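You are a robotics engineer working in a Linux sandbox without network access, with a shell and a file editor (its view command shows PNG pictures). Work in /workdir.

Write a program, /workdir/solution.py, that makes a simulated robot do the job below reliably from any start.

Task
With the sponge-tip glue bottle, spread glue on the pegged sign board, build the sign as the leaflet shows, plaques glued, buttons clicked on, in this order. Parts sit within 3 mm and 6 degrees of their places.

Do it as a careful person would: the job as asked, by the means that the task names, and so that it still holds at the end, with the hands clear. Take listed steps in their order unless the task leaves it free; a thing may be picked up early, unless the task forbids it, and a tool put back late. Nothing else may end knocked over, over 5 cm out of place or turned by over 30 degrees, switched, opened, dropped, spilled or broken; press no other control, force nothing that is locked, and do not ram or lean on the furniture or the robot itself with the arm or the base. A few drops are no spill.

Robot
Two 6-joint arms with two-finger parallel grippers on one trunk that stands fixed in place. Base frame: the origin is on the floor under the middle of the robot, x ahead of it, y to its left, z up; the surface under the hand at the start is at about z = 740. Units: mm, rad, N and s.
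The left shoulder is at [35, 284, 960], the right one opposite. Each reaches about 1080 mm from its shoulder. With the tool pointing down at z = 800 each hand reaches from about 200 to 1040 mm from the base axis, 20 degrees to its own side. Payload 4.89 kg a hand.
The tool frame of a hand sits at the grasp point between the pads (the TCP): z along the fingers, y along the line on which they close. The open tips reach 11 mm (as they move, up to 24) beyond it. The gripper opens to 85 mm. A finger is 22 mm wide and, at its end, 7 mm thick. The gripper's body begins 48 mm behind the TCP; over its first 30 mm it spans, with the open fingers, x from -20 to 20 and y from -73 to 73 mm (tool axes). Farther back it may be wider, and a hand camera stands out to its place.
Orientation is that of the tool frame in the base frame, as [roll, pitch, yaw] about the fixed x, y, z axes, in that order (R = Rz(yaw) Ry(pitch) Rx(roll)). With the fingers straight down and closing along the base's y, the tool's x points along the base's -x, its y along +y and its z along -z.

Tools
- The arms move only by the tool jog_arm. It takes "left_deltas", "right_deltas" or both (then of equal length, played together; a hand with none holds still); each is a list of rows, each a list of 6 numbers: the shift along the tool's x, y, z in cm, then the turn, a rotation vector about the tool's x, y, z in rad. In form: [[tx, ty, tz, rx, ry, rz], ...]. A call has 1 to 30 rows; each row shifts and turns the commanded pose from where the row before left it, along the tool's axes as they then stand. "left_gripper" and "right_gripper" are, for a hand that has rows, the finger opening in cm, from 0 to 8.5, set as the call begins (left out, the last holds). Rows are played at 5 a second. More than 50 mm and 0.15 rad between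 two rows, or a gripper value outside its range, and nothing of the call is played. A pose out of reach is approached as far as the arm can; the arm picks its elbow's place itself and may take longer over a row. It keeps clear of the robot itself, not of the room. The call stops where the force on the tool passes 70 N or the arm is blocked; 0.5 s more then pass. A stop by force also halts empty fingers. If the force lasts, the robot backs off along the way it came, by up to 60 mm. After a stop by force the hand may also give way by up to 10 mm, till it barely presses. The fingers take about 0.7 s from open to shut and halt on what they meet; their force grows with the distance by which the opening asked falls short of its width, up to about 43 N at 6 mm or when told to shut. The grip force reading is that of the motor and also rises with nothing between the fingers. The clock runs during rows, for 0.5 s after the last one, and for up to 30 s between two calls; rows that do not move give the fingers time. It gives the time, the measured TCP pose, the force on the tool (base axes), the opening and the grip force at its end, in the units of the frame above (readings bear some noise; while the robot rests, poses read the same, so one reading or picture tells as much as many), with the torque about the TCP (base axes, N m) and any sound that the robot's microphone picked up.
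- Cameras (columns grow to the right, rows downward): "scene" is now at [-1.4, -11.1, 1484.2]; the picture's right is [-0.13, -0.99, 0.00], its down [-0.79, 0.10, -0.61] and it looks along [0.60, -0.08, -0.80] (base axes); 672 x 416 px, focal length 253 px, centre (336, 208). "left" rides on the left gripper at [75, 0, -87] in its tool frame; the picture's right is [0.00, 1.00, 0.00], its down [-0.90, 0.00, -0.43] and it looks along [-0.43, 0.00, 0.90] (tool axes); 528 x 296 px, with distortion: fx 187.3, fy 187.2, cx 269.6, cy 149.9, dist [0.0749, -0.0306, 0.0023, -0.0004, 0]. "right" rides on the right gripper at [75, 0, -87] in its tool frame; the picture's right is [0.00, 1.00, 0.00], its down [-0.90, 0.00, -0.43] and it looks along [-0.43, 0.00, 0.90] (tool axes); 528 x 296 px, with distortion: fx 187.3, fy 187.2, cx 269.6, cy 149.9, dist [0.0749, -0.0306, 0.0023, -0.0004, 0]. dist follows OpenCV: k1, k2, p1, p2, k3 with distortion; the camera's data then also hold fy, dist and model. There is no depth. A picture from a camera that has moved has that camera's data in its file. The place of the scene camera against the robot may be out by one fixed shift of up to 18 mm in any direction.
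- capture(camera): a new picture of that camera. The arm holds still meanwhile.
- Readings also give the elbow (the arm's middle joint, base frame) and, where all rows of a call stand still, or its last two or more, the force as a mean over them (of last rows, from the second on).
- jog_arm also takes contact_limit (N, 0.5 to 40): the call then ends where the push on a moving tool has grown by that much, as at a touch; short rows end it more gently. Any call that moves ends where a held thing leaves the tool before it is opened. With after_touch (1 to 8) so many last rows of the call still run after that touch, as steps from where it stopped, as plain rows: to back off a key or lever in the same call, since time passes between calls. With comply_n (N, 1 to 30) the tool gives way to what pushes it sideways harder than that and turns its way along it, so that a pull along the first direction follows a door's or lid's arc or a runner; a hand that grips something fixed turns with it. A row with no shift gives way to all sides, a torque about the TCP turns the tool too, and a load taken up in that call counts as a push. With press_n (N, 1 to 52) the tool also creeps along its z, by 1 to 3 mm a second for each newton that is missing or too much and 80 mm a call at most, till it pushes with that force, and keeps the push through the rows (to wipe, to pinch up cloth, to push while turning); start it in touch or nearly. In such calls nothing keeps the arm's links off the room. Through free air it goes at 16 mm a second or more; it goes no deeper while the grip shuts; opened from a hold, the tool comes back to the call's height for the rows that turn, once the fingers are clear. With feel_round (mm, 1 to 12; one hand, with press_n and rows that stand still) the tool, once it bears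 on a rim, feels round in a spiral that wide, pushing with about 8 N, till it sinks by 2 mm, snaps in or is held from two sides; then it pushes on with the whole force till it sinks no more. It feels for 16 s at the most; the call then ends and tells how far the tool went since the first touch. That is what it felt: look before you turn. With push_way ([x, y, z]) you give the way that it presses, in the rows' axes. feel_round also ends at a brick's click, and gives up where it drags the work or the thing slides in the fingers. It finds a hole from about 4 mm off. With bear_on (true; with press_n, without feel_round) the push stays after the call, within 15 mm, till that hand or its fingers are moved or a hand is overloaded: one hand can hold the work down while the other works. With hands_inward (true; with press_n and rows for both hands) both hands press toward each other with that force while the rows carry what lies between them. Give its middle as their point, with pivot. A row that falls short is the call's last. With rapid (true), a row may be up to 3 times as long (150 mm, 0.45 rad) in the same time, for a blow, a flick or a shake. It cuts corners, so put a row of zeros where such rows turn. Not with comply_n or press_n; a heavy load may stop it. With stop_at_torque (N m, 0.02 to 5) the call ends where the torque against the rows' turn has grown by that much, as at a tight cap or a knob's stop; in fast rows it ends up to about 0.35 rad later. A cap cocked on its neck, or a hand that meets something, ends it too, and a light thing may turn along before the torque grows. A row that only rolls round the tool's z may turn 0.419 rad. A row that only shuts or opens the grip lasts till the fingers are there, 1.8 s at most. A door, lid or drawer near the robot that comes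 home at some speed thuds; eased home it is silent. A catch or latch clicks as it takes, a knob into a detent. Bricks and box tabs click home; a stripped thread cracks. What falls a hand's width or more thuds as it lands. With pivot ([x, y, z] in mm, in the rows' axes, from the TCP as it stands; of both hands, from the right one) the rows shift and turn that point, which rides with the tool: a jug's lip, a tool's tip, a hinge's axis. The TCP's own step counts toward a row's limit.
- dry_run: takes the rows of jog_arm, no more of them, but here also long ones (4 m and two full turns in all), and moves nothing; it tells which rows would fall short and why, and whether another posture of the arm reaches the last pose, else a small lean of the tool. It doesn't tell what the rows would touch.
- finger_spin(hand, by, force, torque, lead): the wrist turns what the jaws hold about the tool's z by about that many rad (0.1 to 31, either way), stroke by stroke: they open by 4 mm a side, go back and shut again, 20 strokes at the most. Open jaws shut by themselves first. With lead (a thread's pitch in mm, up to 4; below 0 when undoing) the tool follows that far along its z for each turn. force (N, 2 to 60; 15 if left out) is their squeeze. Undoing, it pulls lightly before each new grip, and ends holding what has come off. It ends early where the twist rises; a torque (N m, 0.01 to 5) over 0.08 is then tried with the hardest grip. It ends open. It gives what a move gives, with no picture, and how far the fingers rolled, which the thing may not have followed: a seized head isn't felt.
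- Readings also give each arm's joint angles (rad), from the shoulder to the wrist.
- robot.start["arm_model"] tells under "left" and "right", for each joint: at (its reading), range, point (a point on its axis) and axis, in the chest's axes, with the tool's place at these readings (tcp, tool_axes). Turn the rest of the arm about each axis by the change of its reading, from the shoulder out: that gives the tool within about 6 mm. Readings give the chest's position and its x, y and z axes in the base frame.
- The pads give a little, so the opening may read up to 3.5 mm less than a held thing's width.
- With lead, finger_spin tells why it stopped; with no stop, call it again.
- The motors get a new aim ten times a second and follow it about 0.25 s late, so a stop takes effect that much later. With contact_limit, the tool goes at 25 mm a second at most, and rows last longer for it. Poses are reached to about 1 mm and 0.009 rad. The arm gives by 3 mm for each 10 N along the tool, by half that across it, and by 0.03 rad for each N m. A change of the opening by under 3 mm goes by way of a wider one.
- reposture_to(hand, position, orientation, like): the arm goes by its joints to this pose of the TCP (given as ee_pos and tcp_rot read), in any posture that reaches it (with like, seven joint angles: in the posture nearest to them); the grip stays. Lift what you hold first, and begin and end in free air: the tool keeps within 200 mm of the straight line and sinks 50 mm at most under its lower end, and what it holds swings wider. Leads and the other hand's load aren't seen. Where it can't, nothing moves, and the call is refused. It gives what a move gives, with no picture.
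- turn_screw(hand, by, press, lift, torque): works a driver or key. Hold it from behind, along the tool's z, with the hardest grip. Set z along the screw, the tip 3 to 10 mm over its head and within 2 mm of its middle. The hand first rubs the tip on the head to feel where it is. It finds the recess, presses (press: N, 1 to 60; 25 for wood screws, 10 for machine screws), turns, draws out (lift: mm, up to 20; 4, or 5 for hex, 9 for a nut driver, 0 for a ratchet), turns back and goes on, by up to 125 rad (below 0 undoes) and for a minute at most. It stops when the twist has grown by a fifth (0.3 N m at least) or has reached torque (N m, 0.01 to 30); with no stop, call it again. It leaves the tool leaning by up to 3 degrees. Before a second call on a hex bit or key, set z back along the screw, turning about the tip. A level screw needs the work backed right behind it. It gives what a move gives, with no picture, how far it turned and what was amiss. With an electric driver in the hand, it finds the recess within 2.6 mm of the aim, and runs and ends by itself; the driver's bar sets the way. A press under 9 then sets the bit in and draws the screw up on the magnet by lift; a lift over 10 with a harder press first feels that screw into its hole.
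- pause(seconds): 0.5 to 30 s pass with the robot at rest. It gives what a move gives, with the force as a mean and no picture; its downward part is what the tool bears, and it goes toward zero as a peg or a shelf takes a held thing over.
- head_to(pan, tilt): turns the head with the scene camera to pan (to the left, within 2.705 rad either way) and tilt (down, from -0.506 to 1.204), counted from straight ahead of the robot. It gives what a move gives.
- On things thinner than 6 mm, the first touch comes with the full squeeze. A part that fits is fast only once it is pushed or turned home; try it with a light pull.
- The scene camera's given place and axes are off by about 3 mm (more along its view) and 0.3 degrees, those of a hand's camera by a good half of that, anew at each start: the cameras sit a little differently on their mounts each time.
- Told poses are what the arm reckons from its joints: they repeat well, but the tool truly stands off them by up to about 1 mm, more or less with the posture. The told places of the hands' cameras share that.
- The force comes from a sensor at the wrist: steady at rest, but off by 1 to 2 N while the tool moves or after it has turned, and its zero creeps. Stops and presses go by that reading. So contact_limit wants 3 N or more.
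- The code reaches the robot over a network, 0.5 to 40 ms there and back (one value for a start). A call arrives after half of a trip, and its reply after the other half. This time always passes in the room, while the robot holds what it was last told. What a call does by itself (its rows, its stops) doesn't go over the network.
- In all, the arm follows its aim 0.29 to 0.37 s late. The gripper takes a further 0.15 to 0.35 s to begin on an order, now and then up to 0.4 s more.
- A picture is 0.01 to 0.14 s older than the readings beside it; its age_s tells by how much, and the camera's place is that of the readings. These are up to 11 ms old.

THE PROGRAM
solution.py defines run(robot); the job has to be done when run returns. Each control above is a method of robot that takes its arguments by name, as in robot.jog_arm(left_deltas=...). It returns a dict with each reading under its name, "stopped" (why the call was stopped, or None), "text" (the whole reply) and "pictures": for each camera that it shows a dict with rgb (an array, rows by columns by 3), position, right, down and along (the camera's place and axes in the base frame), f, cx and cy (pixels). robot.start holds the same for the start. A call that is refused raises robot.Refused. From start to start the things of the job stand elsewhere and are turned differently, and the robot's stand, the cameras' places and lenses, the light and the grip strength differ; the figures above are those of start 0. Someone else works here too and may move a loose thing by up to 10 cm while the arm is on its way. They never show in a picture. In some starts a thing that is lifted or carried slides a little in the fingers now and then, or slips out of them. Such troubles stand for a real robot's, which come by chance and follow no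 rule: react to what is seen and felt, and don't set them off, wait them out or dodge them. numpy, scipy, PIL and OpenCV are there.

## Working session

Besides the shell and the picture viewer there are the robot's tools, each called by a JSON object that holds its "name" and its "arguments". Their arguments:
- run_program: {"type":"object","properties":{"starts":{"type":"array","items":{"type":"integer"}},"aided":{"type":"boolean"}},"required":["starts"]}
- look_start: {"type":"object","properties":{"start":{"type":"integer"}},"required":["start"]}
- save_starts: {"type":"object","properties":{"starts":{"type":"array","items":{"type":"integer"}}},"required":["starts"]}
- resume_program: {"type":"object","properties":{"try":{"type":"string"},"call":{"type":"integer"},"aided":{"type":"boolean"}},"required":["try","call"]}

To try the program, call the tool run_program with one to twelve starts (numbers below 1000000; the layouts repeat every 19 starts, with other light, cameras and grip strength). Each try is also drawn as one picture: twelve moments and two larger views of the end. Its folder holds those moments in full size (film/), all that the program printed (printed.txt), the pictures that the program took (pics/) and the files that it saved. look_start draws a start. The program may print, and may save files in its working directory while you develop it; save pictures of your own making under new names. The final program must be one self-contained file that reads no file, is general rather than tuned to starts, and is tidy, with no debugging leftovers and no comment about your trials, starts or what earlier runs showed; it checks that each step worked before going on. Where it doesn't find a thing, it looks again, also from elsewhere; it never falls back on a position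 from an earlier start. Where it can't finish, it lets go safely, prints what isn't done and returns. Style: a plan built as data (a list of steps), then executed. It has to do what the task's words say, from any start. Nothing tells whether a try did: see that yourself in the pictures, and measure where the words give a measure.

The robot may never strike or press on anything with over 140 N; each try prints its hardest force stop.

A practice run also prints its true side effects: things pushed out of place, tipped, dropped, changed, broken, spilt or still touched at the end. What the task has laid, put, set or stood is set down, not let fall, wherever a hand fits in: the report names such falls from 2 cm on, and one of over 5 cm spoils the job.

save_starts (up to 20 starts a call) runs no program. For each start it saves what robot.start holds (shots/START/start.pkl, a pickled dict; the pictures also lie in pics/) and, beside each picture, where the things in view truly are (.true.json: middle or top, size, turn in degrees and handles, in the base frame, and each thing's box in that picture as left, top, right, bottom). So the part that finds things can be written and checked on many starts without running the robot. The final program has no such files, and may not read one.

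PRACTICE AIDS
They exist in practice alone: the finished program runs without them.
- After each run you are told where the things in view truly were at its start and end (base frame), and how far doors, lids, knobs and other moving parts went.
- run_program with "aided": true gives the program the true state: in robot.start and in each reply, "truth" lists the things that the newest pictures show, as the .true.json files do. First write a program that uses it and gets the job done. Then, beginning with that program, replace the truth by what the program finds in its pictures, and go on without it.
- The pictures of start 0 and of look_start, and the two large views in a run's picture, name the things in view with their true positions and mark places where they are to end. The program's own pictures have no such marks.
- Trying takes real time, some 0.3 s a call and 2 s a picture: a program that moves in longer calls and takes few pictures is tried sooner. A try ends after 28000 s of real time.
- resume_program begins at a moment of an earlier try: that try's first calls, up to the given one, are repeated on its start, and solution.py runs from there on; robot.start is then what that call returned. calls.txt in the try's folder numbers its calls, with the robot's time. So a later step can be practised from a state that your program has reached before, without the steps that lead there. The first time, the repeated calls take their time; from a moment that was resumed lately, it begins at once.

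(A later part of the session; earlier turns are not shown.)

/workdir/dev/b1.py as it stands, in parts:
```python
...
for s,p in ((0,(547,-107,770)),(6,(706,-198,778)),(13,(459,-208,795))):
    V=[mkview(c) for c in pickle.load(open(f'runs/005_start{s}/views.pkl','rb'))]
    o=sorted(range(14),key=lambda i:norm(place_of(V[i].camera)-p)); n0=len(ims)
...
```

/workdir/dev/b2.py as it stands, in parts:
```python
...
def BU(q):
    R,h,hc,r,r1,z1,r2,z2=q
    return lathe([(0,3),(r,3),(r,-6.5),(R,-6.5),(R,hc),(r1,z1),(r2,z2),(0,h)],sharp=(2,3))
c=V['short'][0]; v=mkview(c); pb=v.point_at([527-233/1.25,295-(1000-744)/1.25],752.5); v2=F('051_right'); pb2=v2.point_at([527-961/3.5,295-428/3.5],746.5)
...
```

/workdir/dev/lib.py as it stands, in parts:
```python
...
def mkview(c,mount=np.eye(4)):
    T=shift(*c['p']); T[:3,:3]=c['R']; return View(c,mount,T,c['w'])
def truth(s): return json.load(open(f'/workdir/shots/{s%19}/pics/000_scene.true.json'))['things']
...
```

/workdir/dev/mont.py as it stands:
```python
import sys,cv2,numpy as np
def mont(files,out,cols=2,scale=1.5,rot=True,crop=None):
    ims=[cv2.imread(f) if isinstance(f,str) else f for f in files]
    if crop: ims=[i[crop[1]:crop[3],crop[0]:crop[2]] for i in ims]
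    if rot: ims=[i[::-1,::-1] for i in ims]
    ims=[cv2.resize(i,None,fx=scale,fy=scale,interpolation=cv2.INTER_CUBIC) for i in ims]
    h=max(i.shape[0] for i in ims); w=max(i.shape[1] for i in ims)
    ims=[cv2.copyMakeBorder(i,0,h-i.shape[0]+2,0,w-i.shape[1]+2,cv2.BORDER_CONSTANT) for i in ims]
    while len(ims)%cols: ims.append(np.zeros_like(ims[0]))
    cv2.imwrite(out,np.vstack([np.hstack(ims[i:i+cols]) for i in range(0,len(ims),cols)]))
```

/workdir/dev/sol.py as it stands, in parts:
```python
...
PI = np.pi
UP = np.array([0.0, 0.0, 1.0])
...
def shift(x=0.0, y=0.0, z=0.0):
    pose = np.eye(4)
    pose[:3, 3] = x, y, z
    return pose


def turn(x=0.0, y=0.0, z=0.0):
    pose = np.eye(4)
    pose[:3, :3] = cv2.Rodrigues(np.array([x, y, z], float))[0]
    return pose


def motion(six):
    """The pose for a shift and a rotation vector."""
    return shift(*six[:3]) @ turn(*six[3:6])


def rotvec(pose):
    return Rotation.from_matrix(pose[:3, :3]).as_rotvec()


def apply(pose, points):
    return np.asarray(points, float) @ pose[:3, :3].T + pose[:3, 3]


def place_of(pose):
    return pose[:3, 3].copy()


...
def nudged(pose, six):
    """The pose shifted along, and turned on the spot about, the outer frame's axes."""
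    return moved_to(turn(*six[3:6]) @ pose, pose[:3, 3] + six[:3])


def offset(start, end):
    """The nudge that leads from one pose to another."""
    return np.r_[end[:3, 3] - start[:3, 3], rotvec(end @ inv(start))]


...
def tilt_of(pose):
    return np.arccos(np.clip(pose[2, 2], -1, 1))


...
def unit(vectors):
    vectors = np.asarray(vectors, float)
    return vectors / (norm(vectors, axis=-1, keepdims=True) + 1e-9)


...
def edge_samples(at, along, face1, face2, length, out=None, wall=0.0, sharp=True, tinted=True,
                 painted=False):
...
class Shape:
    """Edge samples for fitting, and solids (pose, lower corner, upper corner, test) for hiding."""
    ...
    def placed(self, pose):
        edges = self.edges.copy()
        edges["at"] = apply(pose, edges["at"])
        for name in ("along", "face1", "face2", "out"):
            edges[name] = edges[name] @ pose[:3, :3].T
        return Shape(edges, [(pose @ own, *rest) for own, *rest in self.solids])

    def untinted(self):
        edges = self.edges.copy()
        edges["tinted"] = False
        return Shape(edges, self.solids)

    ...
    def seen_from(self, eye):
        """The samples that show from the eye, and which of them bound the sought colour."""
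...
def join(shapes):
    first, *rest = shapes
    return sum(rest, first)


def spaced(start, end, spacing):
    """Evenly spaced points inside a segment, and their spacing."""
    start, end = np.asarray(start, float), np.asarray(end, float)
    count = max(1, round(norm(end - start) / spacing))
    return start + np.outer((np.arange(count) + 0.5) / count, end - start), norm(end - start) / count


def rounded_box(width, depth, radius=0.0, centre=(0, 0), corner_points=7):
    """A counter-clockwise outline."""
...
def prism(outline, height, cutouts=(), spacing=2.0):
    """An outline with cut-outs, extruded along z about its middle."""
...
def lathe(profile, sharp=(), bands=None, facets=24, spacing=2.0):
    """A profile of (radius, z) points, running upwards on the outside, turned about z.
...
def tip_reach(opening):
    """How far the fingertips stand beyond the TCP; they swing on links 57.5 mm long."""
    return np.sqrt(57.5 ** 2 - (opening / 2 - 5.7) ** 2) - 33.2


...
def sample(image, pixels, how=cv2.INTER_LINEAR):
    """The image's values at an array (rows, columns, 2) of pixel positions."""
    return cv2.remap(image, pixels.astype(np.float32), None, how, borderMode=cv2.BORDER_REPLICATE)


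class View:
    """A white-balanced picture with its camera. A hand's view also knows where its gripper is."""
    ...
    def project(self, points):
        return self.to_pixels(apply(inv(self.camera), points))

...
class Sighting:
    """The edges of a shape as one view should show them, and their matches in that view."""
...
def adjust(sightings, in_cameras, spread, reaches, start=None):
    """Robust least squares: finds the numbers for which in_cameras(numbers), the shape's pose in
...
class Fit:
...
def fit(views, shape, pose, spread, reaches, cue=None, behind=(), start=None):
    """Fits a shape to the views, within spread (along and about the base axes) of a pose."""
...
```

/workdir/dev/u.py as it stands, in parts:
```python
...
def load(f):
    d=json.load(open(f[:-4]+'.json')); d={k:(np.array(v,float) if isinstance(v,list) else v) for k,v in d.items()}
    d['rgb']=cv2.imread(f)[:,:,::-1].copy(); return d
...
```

View /workdir/v/a.png

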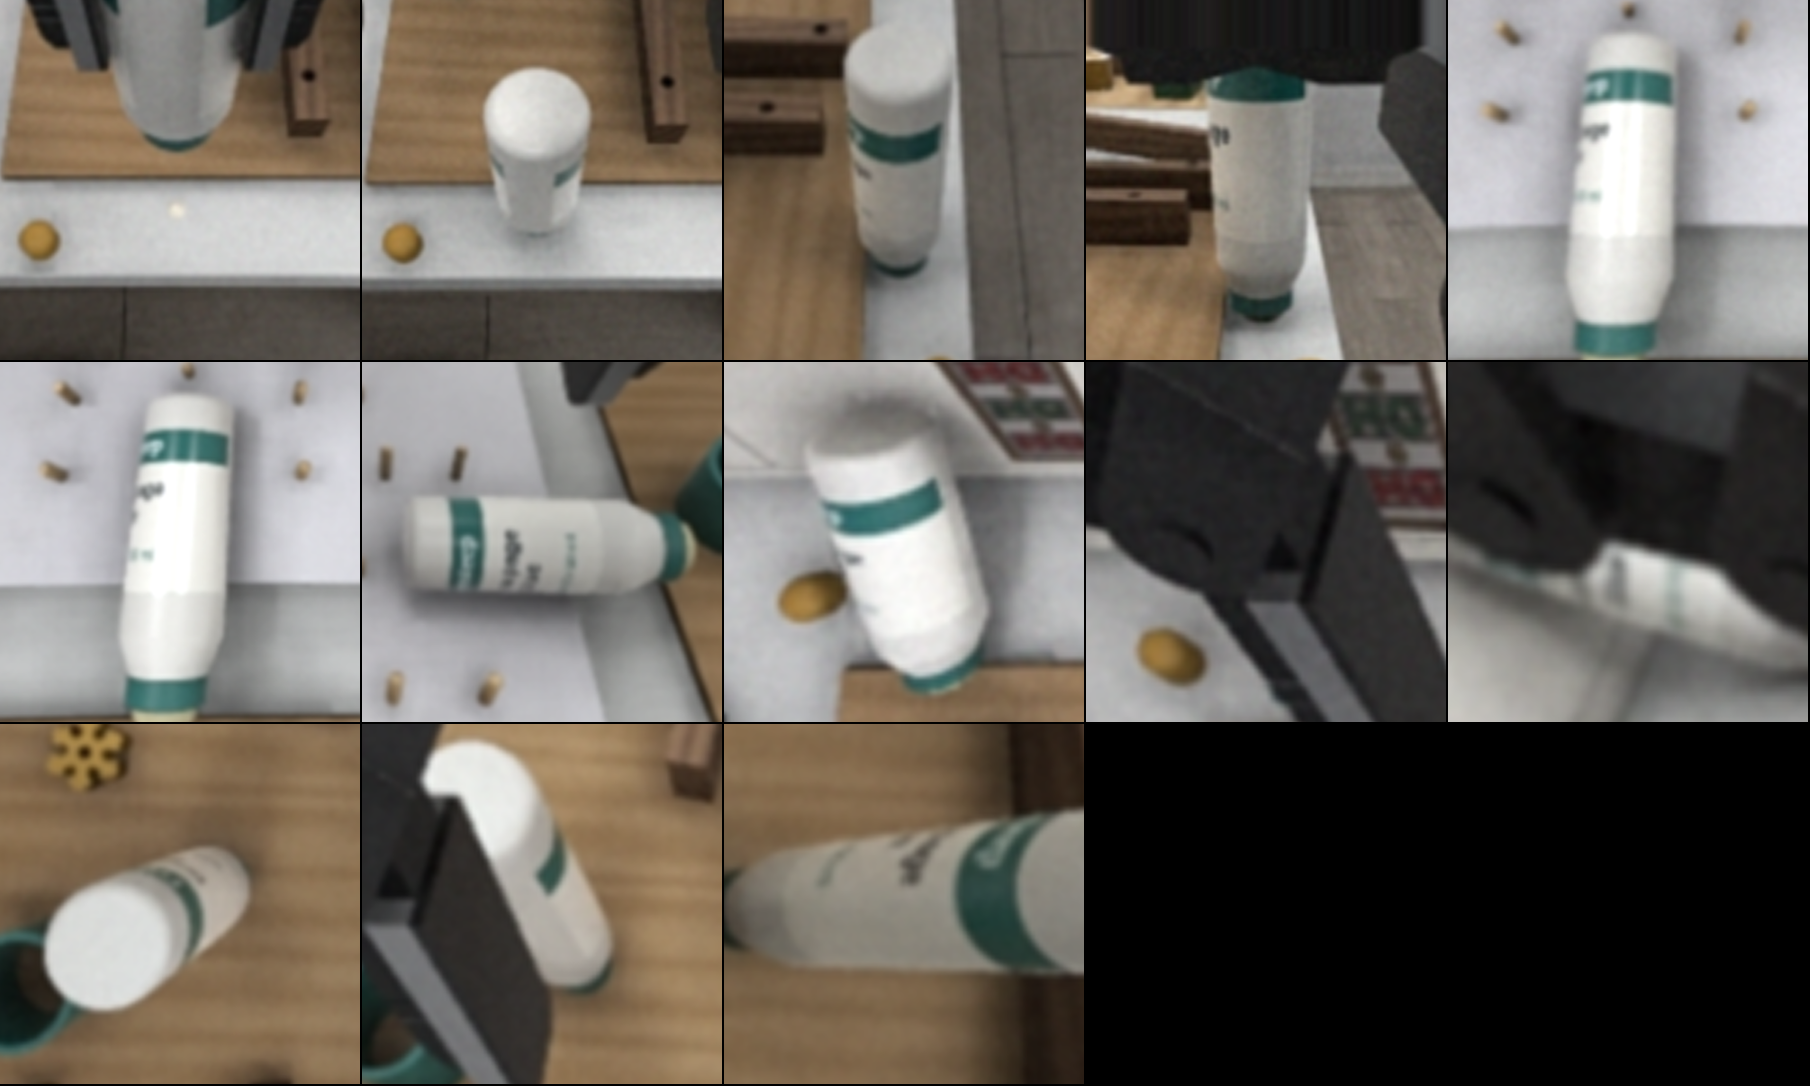

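```bash
cd /workdir; sed -i 's/(r2,z2),(0,h)\],sharp=(2,3))/(r2,z2),(0,z2)],sharp=(2,3))/; s/^mont(ims\[:15\].*/mont(ims[2:14],"v\/a.png",6,.7)/' dev/b2.py; rm v/a.png; python3 dev/b2.py
```

```text
rs=9.66 z1=3.46 rc=12.10 z2=11.11 z3=21.70 R=16.84 b1=73.05 b2=84.01 zt=95.21 rt=13.29 med 0.14
[ 434.28 -420.37  748.  ] [ 330.68 -404.33  746.5 ]
0.6644885208642497 3 3
R=8.02 h=6.50 hc=3.08 r=3.51 r1=6.96 z1=5.71 r2=3.76 z2=7.76 med 0.13
```

View /workdir/v/a.png

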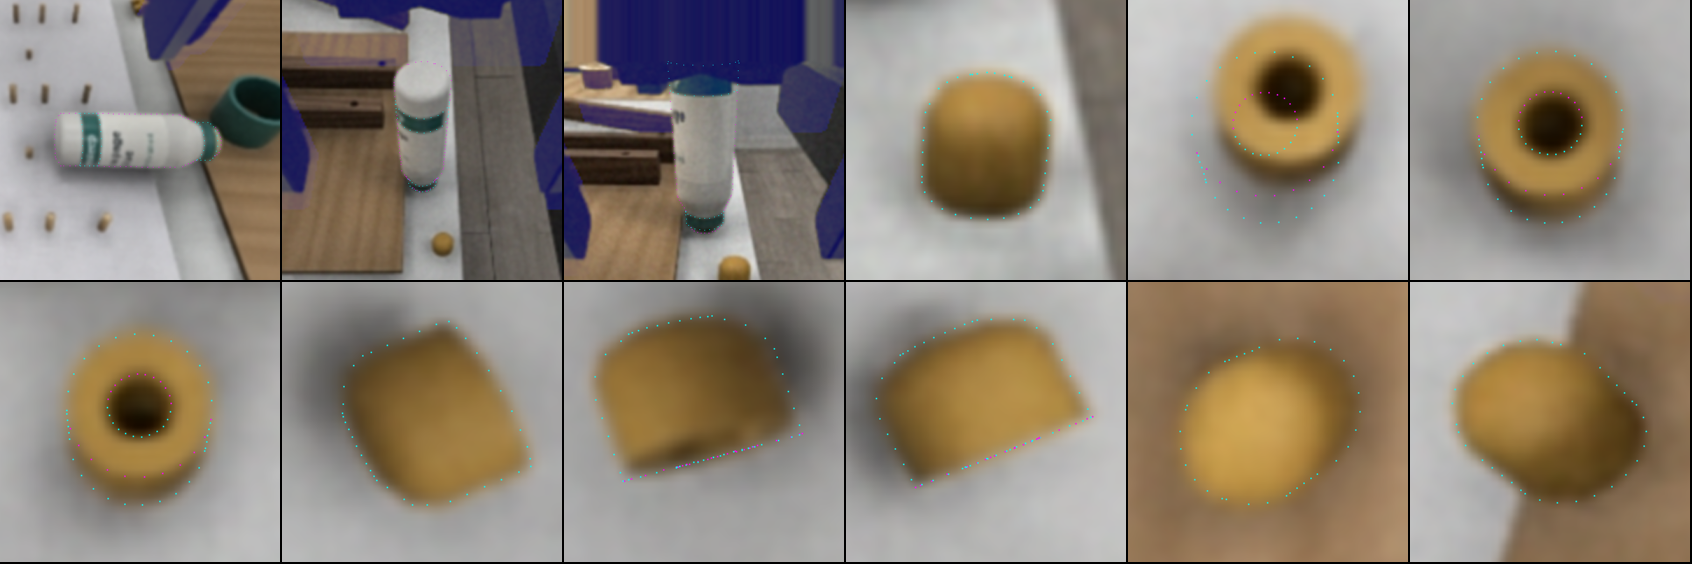

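```bash
cd /workdir; cat > src/40_kinds.py <<'E'
# ---------------------------------------------------------------------------------------------
# The things of the kit. A part's frame is at its middle, with the board's axes once it is on.
# The board's frame is in the middle of its face: x to the sign's right, y to its top.
# ---------------------------------------------------------------------------------------------

BOARD_THICKNESS = 13.0
ROWS = (94.0, 0.0, -94.0)
ROW_PEGS = (-42.25, -11.75, 11.75, 42.25)
PEGS = ([(x, y, 2.5, 19.7) for x in ROW_PEGS for y in ROWS]     # x, y, radius, height
        + [(0, y, 2.5, 9.7) for y in (47, -47)]
        + [(x, y, 3.0, 20.0) for x in (40, -40) for y in (147, -147)]
        + [(x, y, 3.0, 28.0) for x in (72, -72) for y in (143, -143)])


@dataclass(eq=False)
class Kind:
    name: str
    cue: str
    shape: Shape
    count: int = 1
    folds: int = 2          # in how many turns about z it looks the same; 0 if it is round
    grips: tuple = ()       # ways to pinch it: (x, y, turn of the pads' line from y, width)
    depths: tuple = ()      # how far below its top the fingertips may go, the best first
    attitudes: list = None  # ways in which it may lie, over the ground at the origin
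    probes: list = None     # (point, cue, weight) to seek it by, if not by its outline

    def __post_init__(self):
        points = self.shape.edges["at"]
        self.half = np.abs(points).max(0)
        self.cloud = points[np.unique(np.rint(points / 3.5), axis=0, return_index=True)[1]]
        if self.attitudes is None:
            steps = int(norm(self.half[:2]) * 2 * PI / self.folds / 4) + 2 if self.folds else 1
            self.attitudes = [shift(z=-points[:, 2].min()) @ turn(z=angle) for angle in
                              np.arange(steps) * 2 * PI / max(self.folds, 1) / steps]

    def turns(self):
        """The turns that leave it looking the same."""
        folds = self.folds or 12
        return [turn(z=2 * PI * i / folds) for i in range(folds)]


def holes(places, radius):
    return [rounded_box(2 * radius, 2 * radius, radius, place, 5) for place in places]


def board_shape():
    pegs = [lathe([(0, 0), (radius, 0), (radius, height - 1.9), (radius - 0.87, height), (0, height)],
                  sharp=(3,), facets=16, spacing=3).placed(shift(x, y))
            for x, y, radius, height in PEGS]
    plank = prism(rounded_box(159.4, 309.6), BOARD_THICKNESS, spacing=4).untinted()
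    return join(pegs + [plank.placed(shift(z=-BOARD_THICKNESS / 2))])


def plaque_shape():
    """A drilled plate with the borders of the gingham checks on its paper side."""
    shape = prism(rounded_box(116, 58), 8, holes([(x, 0) for x in ROW_PEGS], 2.9)).untinted()
    lines = np.r_[-57, -45.5 + 12.5 * np.arange(9)], np.r_[-28, -21 + 12.5 * np.arange(4), 28]
    for axis, across in enumerate(np.eye(3)[:2]):
        along, others = np.eye(3)[1 - axis], lines[1 - axis]
        for i, line in enumerate(lines[axis][1:-1]):
            for start, end in zip(others + 1.5, others[1:] - 1.5):
                at, length = spaced(start * along, end * along, 3)
                shape += Shape(edge_samples(at + line * across + 4 * UP, along, UP, UP, length,
                                            across if i % 2 else -across, painted=True))
    return shape


def snowflake_shape():
    side = np.array([(8.44, 2.16), (11.96, 4.61), (15.0, 1.1)])
    arm = np.vstack([side * (1, -1), side[::-1], (5.28, 3.05)])
    outline = np.vstack([arm @ turn(z=i * PI / 3)[:2, :2].T for i in range(6)])
    return prism(outline, 10, holes([(0, 0)], 2.7), spacing=1.5)


def letter_kind(letter, colour, count):
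    drilled = holes([(-15.25, 0), (15.25, 0)], 2.75)
    if letter == "H":
        half = np.array([(22, -24), (22, 24), (8.5, 24), (8.5, 5.5), (-8.5, 5.5), (-8.5, 24)])
        shape, grips = prism(np.vstack([half, -half]), 12, drilled), [(12, 0, 0, 48)]
    else:
        shape = prism(rounded_box(44, 48, 17), 12, [rounded_box(17, 25, 7.2)] + drilled)
        grips = [(0, 0, 0, 48)]
    return Kind(f"{colour} {letter}", colour, shape, count, grips=(*grips, (0, 0, PI / 2, 44)),
                depths=(8, 5.5))


def tipped(height, tilt, ways):
    """Attitudes tipped over by an angle in so many directions."""
    return [shift(z=height) @ turn(z=2 * PI * i / ways) @ turn(y=tilt) for i in range(ways)]


def bottle_kind():
    """The bottle's z runs from the sponge to its other end."""
    profile = [(0, -49), (9.7, -49), (9.7, -45.8), (12, -45.5), (12, -38), (16.6, -27.3),
               (16.6, 24), (16.6, 35), (16.6, 46), (13.3, 49), (0, 49)]
    probes = [((radius * np.cos(angle), radius * np.sin(angle), z), "teal", weight)
              for radius, z, weight in ((16, 29.5, 0.1), (12, -42, 0.05))
              for angle in np.arange(10) * PI / 5]
    probes += [((0, 0, z), cue, weight) for z in (-20, 45, 49)
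               for cue, weight in (("white", 0.04), ("teal", -0.3))]
    attitudes = tipped(49, 0, 1)
    for tilt in (0.6, 0.9, 1.2, PI / 2):
        attitudes += tipped(49 * np.cos(tilt) + 16.6 * np.sin(tilt) ** 4, tilt, 24)
    return Kind("glue bottle", "teal", lathe(profile, bands=[(-45.5, -38), (24, 35)], spacing=3),
                folds=0, attitudes=attitudes, probes=probes)


BOARD = Kind("board", "dowel", board_shape())
PLAQUE = Kind("plaque", "light", plaque_shape(), 3, depths=(6, 4.5),
              grips=tuple((x, 0, 0, 58) for x in (15, 0, 30)))
SNOWFLAKE = Kind("snowflake", "gold", snowflake_shape(), 2, folds=6, depths=(7.5, 5),
                 grips=((0, 0, PI / 2, 30),))
RED_H, GREEN_H = letter_kind("H", "red", 2), letter_kind("H", "green", 1)
RED_O, GREEN_O = letter_kind("O", "red", 2), letter_kind("O", "green", 1)
SHORT_RAIL = Kind("short rail", "walnut",
                  prism(rounded_box(126, 16), 20, holes([(-40, 0), (40, 0)], 3.25)), 2,
                  grips=tuple((x, 0, 0, 16) for x in (0, 22, 45)), depths=(12, 6))
LONG_RAIL = Kind("long rail", "walnut",
                 prism(rounded_box(16, 310), 20, holes([(0, -143), (0, 143)], 3.25), spacing=3), 2,
                 grips=tuple((0, y, PI / 2, 16) for y in (52, 40, 0, 85)), depths=(12, 6))
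BUTTON = Kind("button", "gold",
              lathe([(0, 2), (3.3, 2), (3.3, -7), (8, -7), (8, 2.7), (6.9, 5.2), (3.8, 7), (0, 7)],
                    sharp=(2, 3)), 4, folds=0, grips=((0, 0, 0, 16),), depths=(11.5, 9),
              attitudes=tipped(7, 0, 1))
BOTTLE = bottle_kind()
CUP = Kind("bottle stand", "teal",
           lathe([(18.8, -15.5), (22, -15.5), (22, 15.5), (18.8, 15.5), (18.8, -15.4)],
                 sharp=(2, 3), facets=36, spacing=4), folds=0)
LOOSE_KINDS = (LONG_RAIL, SHORT_RAIL, PLAQUE, RED_H, RED_O, GREEN_H, GREEN_O, CUP, BOTTLE,
               SNOWFLAKE, BUTTON)


@dataclass(eq=False)
class Thing:
    kind: Kind
    pose: np.ndarray
    score: float = 1.0

    def cloud(self):
        return apply(self.pose, self.kind.cloud)

    def overlaps(self, other):
        """Whether a good share of either one lies within the other's bounds."""
        return any((np.abs(apply(inv(a.pose), b.cloud())) < a.kind.half + (1, 1, 5)).all(1).mean()
                   > 0.45 for a, b in ((self, other), (other, self)))


E
cat > src/50_search.py <<'E'
# ---------------------------------------------------------------------------------------------
# Finding things
# ---------------------------------------------------------------------------------------------

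class Plan:
    """The views merged into maps of the table as seen from straight above."""
    CELL = 2.0
    BORDER = 90     # cells

    def __init__(self, views, low, high):
        self.views, self.layers = views, {}
        self.grid = np.stack(np.meshgrid(*(np.arange(a, b, self.CELL, dtype=np.float32)
                                           for a, b in zip(low, high)), indexing="ij"), -1)

    def layer(self, cue, z):
        """A colour cue as it looks if what shows it lies at that height."""
        if (cue, z) not in self.layers:
            points = np.dstack([self.grid, np.full(self.grid.shape[:2], z)])
            total, weights = 0.0, 1e-9
            for view in self.views:
                pixels, rays = view.project(points), place_of(view.camera) - points
                weight = sample(view.clear, pixels) * (9e4 / (rays * rays).sum(2)) ** 3
                total, weights = total + weight * sample(view.cue(cue), pixels), weights + weight
            self.layers[cue, z] = np.pad(np.float32(total / weights), self.BORDER, "edge")
        return self.layers[cue, z]

    def seeds(self, kind, ground, count):
        """The poses in which a kind of thing matches the maps best."""
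        rows, columns = self.grid.shape[:2]
        best, which = np.full((rows, columns), -9.0, np.float32), np.zeros((rows, columns), int)
        probes = kind.probes or outline_probes(kind)
        for i, attitude in enumerate(kind.attitudes):
            score = np.zeros_like(best)
            for point, cue, weight in probes:
                *level, z = apply(attitude, point)
                row, column = np.rint(np.divide(level, self.CELL)).astype(int) + self.BORDER
                layer = self.layer(cue, ground + 6 * round(z / 6))
                score += weight * layer[row:row + rows, column:column + columns]
            which[score > best] = i
            best = np.maximum(best, score)
        peaks = np.argwhere((best >= cv2.dilate(best, np.ones((7, 7)))) & (best > 0.35 * best.max()))
        peaks = sorted(map(tuple, peaks), key=lambda peak: -best[peak])[:count]
        return [shift(*self.grid[peak], ground) @ kind.attitudes[which[peak]] for peak in peaks]


def outline_probes(kind, most=70):
    """Pairs of points on both sides of the colour's borders, as seen from above."""
    edges, bounding = kind.shape.seen_from(1e5 * UP)
    edges = edges[(bounding | edges["tinted"]) & (edges["at"][:, 2] > 0)]
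    edges = edges[np.searchsorted(edges["length"].cumsum(),
                                  edges["length"].sum() * np.arange(most) / most)]
    return [(at + side * 2.5 * out, kind.cue, -side / most) for side in (1, -1)
            for at, out in zip(edges["at"], unit(edges["out"] * (1, 1, 0)))]


def showing(views, pose, most=4):
    """The nearest views that look at a place."""
    def inside(view):
        pixel = view.project(place_of(pose))
        return (pixel > -20).all() and (pixel < np.add(view.clear.shape[::-1], 20)).all()
    return sorted(filter(inside, views), key=lambda v: norm(place_of(v.camera) - place_of(pose)))[:most]


def identify(views, kind, pose, behind=(), shape=None, lean=0.06):
    """Fits a kind of thing from a rough pose, first by its colour and then by all its edges."""
    shape, views = shape or kind.shape, showing(views, pose)
    twist = 0.15 if kind.folds or tilt_of(pose) > 0.3 else 1e-3
    spread = (8, 8, 5, lean, lean, twist)
    rough = fit(views, shape, pose, (8, 8, 3, lean / 5, lean / 5, twist), (6, 4), kind.cue, behind)
    rough = fit(views, shape, pose, spread, (4, 3, 2), kind.cue, behind, rough.pose)
    if rough.score < 0.25:
        return Fit(rough.pose, rough.score / 2, rough.seen)
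    fine = fit(views, shape, pose, spread, (2, 1.5, 1.2), None, behind, rough.pose)
    return Fit(fine.pose, np.sqrt(rough.score * fine.score), fine.seen)


E
cat > dev/det.py <<'E'
from lib import *
for s in map(int,sys.argv[1:]):
    V=[mkview(c) for c in pickle.load(open(f'runs/005_start{s}/views.pkl','rb'))][:6]; T=truth(s)
    b=[t for t in T if 'board' in t['name']][0]['centre']; t0=time.time()
    pl=Plan(V,(b[0]-260,b[1]-580),(b[0]+340,b[1]+580)); print('==',s)
    for k in (BOARD,)+LOOSE_KINDS:
        t0=time.time(); S=pl.seeds(k,744 if k is not BOARD else 740,k.count+4); t1=time.time(); o=[]
        for p in S:
            f=identify(V,k,p); t=min(T,key=lambda t:norm(np.array(t['centre'])-place_of(f.pose))); d=norm(np.array(t['centre'])-place_of(f.pose))
            o.append(f"{f.score:.2f}/{f.seen:.1f}"+(f"[{t['name'].replace('drilled ','')[:7]} {d:.0f}]" if d<12 else str(np.rint(place_of(f.pose)).astype(int)) if f.score>.35 else ''))
        print(k.name,'%.1f %.1f'%(t1-t0,time.time()-t1),*o)
E
python3 dev/det.py 0 6 13
```

```text
== 0
board 1.7 0.2 0.58/2.1[pegged  7] 0.05/1.6 0.06/1.3 0.03/1.2[gingham 10] 0.09/1.0
long rail 1.2 0.1 0.68/1.4[long fr 7] 0.72/1.5[ 608 -355  751] 0.70/1.5[ 622 -355  751] 0.62/1.9[ 642 -355  750] 0.62/1.4[long fr 2] 0.36/1.5[short f 10]
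short rail 0.4 0.1 0.93/1.4[short f 2] 0.61/1.5[short f 2] 0.64/2.1[ 688 -355  761] 0.64/2.1[ 643 -355  752] 0.64/2.1[ 657 -355  751] 0.66/2.1[ 672 -355  756]
plaque 0.6 0.2 0.75/1.3[gingham 8] 0.21/2.1 0.19/2.3 0.19/2.1 0.20/2.5 0.22/1.8 0.19/2.2
red H 0.3 0.1 0.85/1.0[red h l 2] 0.79/1.0[red h l 2] 0.32/1.0 0.33/1.0 0.34/1.0 0.27/1.0
red O 0.2 0.1 0.86/1.0[red o l 3] 0.65/2.3[red o l 4] 0.37/1.0[407 347 750] 0.41/1.0[433 321 750] 0.35/1.0[red h l 3] 0.41/1.0[397 238 750]
green H 0.3 0.1 0.62/2.0[green h 4] 0.32/1.3 0.29/1.8[green o 8] 0.11/2.0 0.25/1.5
green O 0.2 0.1 0.64/1.5[green o 3] 0.32/1.9 0.31/2.0 0.34/2.0[green h 5] 0.26/1.7
bottle stand 0.1 0.0 0.52/1.6[ 577 -195  761] 0.30/1.5[green o 7]
glue bottle 1.9 0.1 0.31/1.5 0.09/1.6 0.08/1.8 0.32/1.7 0.21/1.4
snowflake 0.2 0.1 0.37/2.0[ 716 -155  743] 0.36/1.0[gold sn 7] 0.05/1.5 0.07/1.0[gold sn 9] 0.09/1.1 0.05/1.5
button 0.0 0.1 0.63/1.2[ 498 -223  752] 0.63/1.0[ 494 -258  749] 0.45/2.0[ 712 -158  751] 0.49/2.3[ 722 -162  753] 0.63/2.0[ 599 -323  749] 0.60/1.2[ 772 -239  748] 0.44/1.0[gold sn 6]
== 6
board 1.6 0.3 0.54/2.0[pegged  6] 0.06/1.3 0.03/1.3 0.28/2.0 0.10/1.0
long rail 1.2 0.1 0.66/1.5[long fr 7] 0.66/1.5[long fr 7] 0.67/1.5[ 480 -356  753] 0.66/1.5[ 514 -357  752] 0.04/1.0 0.62/1.5[ 449 -356  752]
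short rail 0.4 0.1 0.05/1.0 0.72/1.7[short f 3] 0.57/1.4[ 397 -356  753] 0.59/1.6[ 423 -356  753] 0.04/1.6 0.64/1.9[ 518 -356  753]
plaque 0.5 0.2 0.81/1.7[gingham 3] 0.69/1.9[gingham 7] 0.64/1.5[gingham 8] 0.20/2.3 0.20/2.5 0.21/2.4 0.19/2.4
red H 0.3 0.1 0.70/1.9[red h l 3] 0.68/1.9[red h l 3] 0.34/1.0 0.34/1.0 0.23/1.0 0.26/1.0
red O 0.2 0.1 0.89/1.0[red o l 3] 0.70/1.6[red o l 3] 0.33/2.2 0.37/2.0[483  64 750] 0.37/1.5[640 160 751] 0.37/1.5[489 100 751]
green H 0.3 0.1 0.71/2.0[green h 3] 0.29/1.0 0.12/1.1 0.12/1.0 0.24/1.0
green O 0.2 0.1 0.83/1.0[green o 6] 0.36/2.0[green h 3] 0.34/2.0 0.34/1.9
bottle stand 0.1 0.0 0.56/1.6[ 475 -196  762] 0.39/1.0[362 142 763] 0.09/1.0 0.09/1.0 0.56/1.6[ 475 -196  762]
glue bottle 1.8 0.1 0.29/1.5 0.07/1.6 0.10/1.8 0.31/1.7 0.25/1.4
snowflake 0.1 0.1 0.43/1.6[ 577 -156  751] 0.41/2.0[gold sn 6] 0.09/2.0 0.07/1.0
button 0.0 0.1 0.62/2.0[ 615 -267  751] 0.54/1.0[ 297 -269  750] 0.58/1.0[ 380 -472  749] 0.40/1.7[ 579 -153  748] 0.55/2.0[gold sn 10] 0.55/2.0[gold sn 4] 0.65/1.7[ 683 -149  747] 0.52/2.0[gold sn 11]
== 13
board 1.7 0.2 0.61/2.0[pegged  7] 0.06/1.4 0.03/1.0 0.05/1.2 0.03/1.2
long rail 1.1 0.1 0.97/1.4[long fr 2] 0.03/1.3 0.89/1.7[ 488 -490  749] 0.87/1.7[ 494 -490  749] 0.83/1.3[ 429 -486  749] 0.02/1.7
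short rail 0.4 0.1 0.71/2.0[short f 1] 0.75/1.3[short f 1] 0.87/1.9[ 564 -494  749] 0.85/1.8[ 380 -483  749] 0.77/1.7[ 494 -490  750] 0.79/1.5[long fr 11]
plaque 0.5 0.2 0.72/1.7[gingham 5] 0.11/1.5 0.21/1.9 0.11/1.5 0.21/2.3 0.21/2.4 0.22/1.9
red H 0.3 0.1 0.87/1.0[red h l 5] 0.84/1.0[red h l 7] 0.29/2.0 0.10/1.7 0.23/1.1 0.25/2.0
red O 0.2 0.1 0.78/1.3[red o l 4] 0.75/2.0[red o l 4] 0.41/1.0[red h l 3] 0.36/1.0[276 189 745] 0.37/1.0[289 224 749] 0.36/1.0[red h l 3]
green H 0.3 0.1 0.69/1.0[green h 6] 0.28/1.0 0.25/1.0 0.26/2.0 0.29/1.0
green O 0.2 0.1 0.67/2.0[green o 5] 0.33/1.0[green h 7] 0.31/1.0 0.33/1.0 0.11/1.0
bottle stand 0.1 0.1 0.47/1.4[ 427 -146  763] 0.23/1.0 0.04/1.6 0.05/1.0 0.37/1.4[ 427 -145  762]
glue bottle 1.9 0.1 0.09/1.4 0.24/1.7 0.23/1.4 0.10/1.9 0.23/1.7
snowflake 0.2 0.1 0.35/1.7[ 514 -159  751] 0.30/2.1[gold sn 5] 0.35/1.5[ 506 -151  749] 0.08/2.0 0.34/1.2 0.08/2.0
button 0.0 0.1 0.57/2.0[ 373 -141  752] 0.57/1.7[ 518 -155  754] 0.59/1.5[ 505 -156  752] 0.54/2.7[637  64 748] 0.61/1.7[ 515 -147  751] 0.48/1.0[ 434 -420  750] 0.51/2.0[gold sn 6] 0.10/1.2
```

```bash
cd /workdir; cat >> src/50_search.py <<'E'
def calibrate(views, shape, pose):
    """Finds how a hand's camera sits on its mount, and where the board is, from several views."""
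    spread = (6, 6, 3, 0.002, 0.002, 0.03, 2, 2, 4, 0.004, 0.004, 0.007)
    numbers = np.zeros(12)

    def in_cameras(at):
        return [inv(view.told @ motion(at[6:])) @ nudged(pose, at) for view in views]

    for cue, reaches in (("dowel", (8, 6, 4, 3)), (None, (2, 1.5)), (None, (1.2, 1.2))):
        sightings = [Sighting(view, shape, nudged(pose, numbers), cue) for view in views]
        numbers = adjust(sightings, in_cameras, spread, reaches, numbers)
        for view in views:
            view.mount = motion(numbers[6:])
    return motion(numbers[6:]), nudged(pose, numbers)


E
cat > dev/cal.py <<'E'
from lib import *
def loadcal(s,say=False):
    C=pickle.load(open(f'runs/005_start{s}/views.pkl','rb')); V=[mkview(c) for c in C]
    t=[t for t in truth(s) if 'board' in t['name']][0]; B0=shift(*t['centre'][:2],753)@turn(z=np.radians(t['yaw']))
    for k,(vs,cs) in enumerate(((V[6:10],C[6:10]),(V[10:14],C[10:14]))):
        m,p=calibrate(vs,BOARD.shape,B0)
        for v in V[k:6:2]: v.mount=m
        if say:
            w=cs[0]['w']; pads=join([prism(rounded_box(22,7.5),37.5,spacing=1.5).placed(shift(0,sg*(w/2+3.75),tip_reach(w)-18.75)) for sg in (1,-1)])
            pads.edges=pads.edges[pads.edges['at'][:,2]>0]
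            for sg in (1,-1):
              for xx,yy in ((-1,0),(1,0),(1,1)):
                at,l=spaced([11*xx,sg*(w/2+7.5*yy),-15],[11*xx,sg*(w/2+7.5*yy),10],1.5)
                pads=pads+Shape(edge_samples(at,UP,[xx,0,0],[0,sg*(2*yy-1),0],l))
            fv=View(cs[0],m); FS=[Sighting(fv,pads,vs[0].tool,None)]
            f=adjust(FS,lambda y:[inv(fv.camera)@vs[0].tool@shift(*y)],[3,3,3],(3,2,1.5,1.5))
            print(s,'LR'[k],place_of(m),rotvec(m)*1e3,'board',offset(B0,p)*[1,1,1,1e3,1e3,1e3],'%.2f'%fit(vs,BOARD.shape,p,[.1]*3+[1e-4]*3,(1.2,)).score,'fingers',f)
    return V,B0
if __name__=='__main__':
    ims=[]
    for s in (0,5,6,8,13,17):
        V,B=loadcal(s,True); b=B[:2,3]
        if s in (0,13):
            pl=Plan(V[:6],b-(260,580),b+(340,580)); L=lambda c,z:pl.layer(c,z)[90:-90,90:-90]
            ims+=[np.uint8(np.clip(x,0,1)*255) for x in (np.dstack([L('light',750)/5+.8]*3),np.dstack([L('teal',822),L('gold',756),L('walnut',762)]))]
    mont(ims,'v/a.png',2,1.5)
E
python3 dev/cal.py
```

```text
0 L [ 0.45 -0.12  4.24] [ 0.87 -5.66 13.56] board [ -0.08   0.01   0.68  -1.83   1.34 -12.09] 0.74 fingers [ 0.25 -0.11 -0.24]
0 R [-0.2   0.68 -0.42] [ 1.37  2.4  -3.13] board [-0.67  0.28  0.68 -1.38  2.41  4.33] 0.81 fingers [ 1.53  0.03 -0.28]
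5 L [-0.18  2.27  0.88] [-1.86 -0.04  7.46] board [ 0.04 -0.01  1.58 -1.72  1.29 -6.75] 0.82 fingers [-0.11 -0.71 -0.7 ]
5 R [-0.81  1.16 -1.57] [ 3.61  5.78 -7.03] board [-0.73 -0.43  0.9  -1.19  2.4   7.55] 0.82 fingers [-0.39  0.41 -0.39]
6 L [ 1.79  0.46 -1.  ] [-1.78  4.23 -2.24] board [-0.22  0.5   1.41 -0.74  2.4   5.79] 0.78 fingers [-0.68 -0.7  -0.69]
6 R [1.2  0.82 0.66] [-2.11 -2.14  6.26] board [-0.66 -0.16  0.48 -1.33  3.18 -4.8 ] 0.84 fingers [-0.75  0.53 -0.4 ]
8 L [-0.51 -0.12  0.62] [ 1.46  2.7  -3.22] board [-0.31 -0.24  1.31 -1.36  1.41 -3.56] 0.78 fingers [ 0.45 -0.17 -1.17]
8 R [-0.   -2.64 -5.22] [3.07 2.62 0.48] board [ 0.08 -1.34  1.15 -2.07  1.7  -8.94] 0.81 fingers [-0.38 -0.15 -1.  ]
13 L [ 1.69 -0.03 -4.02] [ 1.14 -0.4   1.2 ] board [ 0.15  0.05  1.47 -0.34  0.43  2.98] 0.81 fingers [ 0.29  0.03 -0.98]
13 R [ 0.82 -0.37  2.5 ] [-0.19 -2.21  2.98] board [-0.21  0.26  0.2  -1.52  0.28  1.41] 0.83 fingers [1.29 0.23 0.32]
17 L [ 0.23  0.48 -2.12] [ 0.07 -0.51  4.35] board [ -0.78   0.63   1.33  -0.43   0.56 -11.6 ] 0.76 fingers [ 1.74 -0.4  -1.58]
17 R [-0.05  0.27 -6.14] [-0.4  -0.81 -1.11] board [-0.49  0.08  1.06 -0.55  1.14 -4.76] 0.82 fingers [-0.3  -0.01 -1.39]
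```

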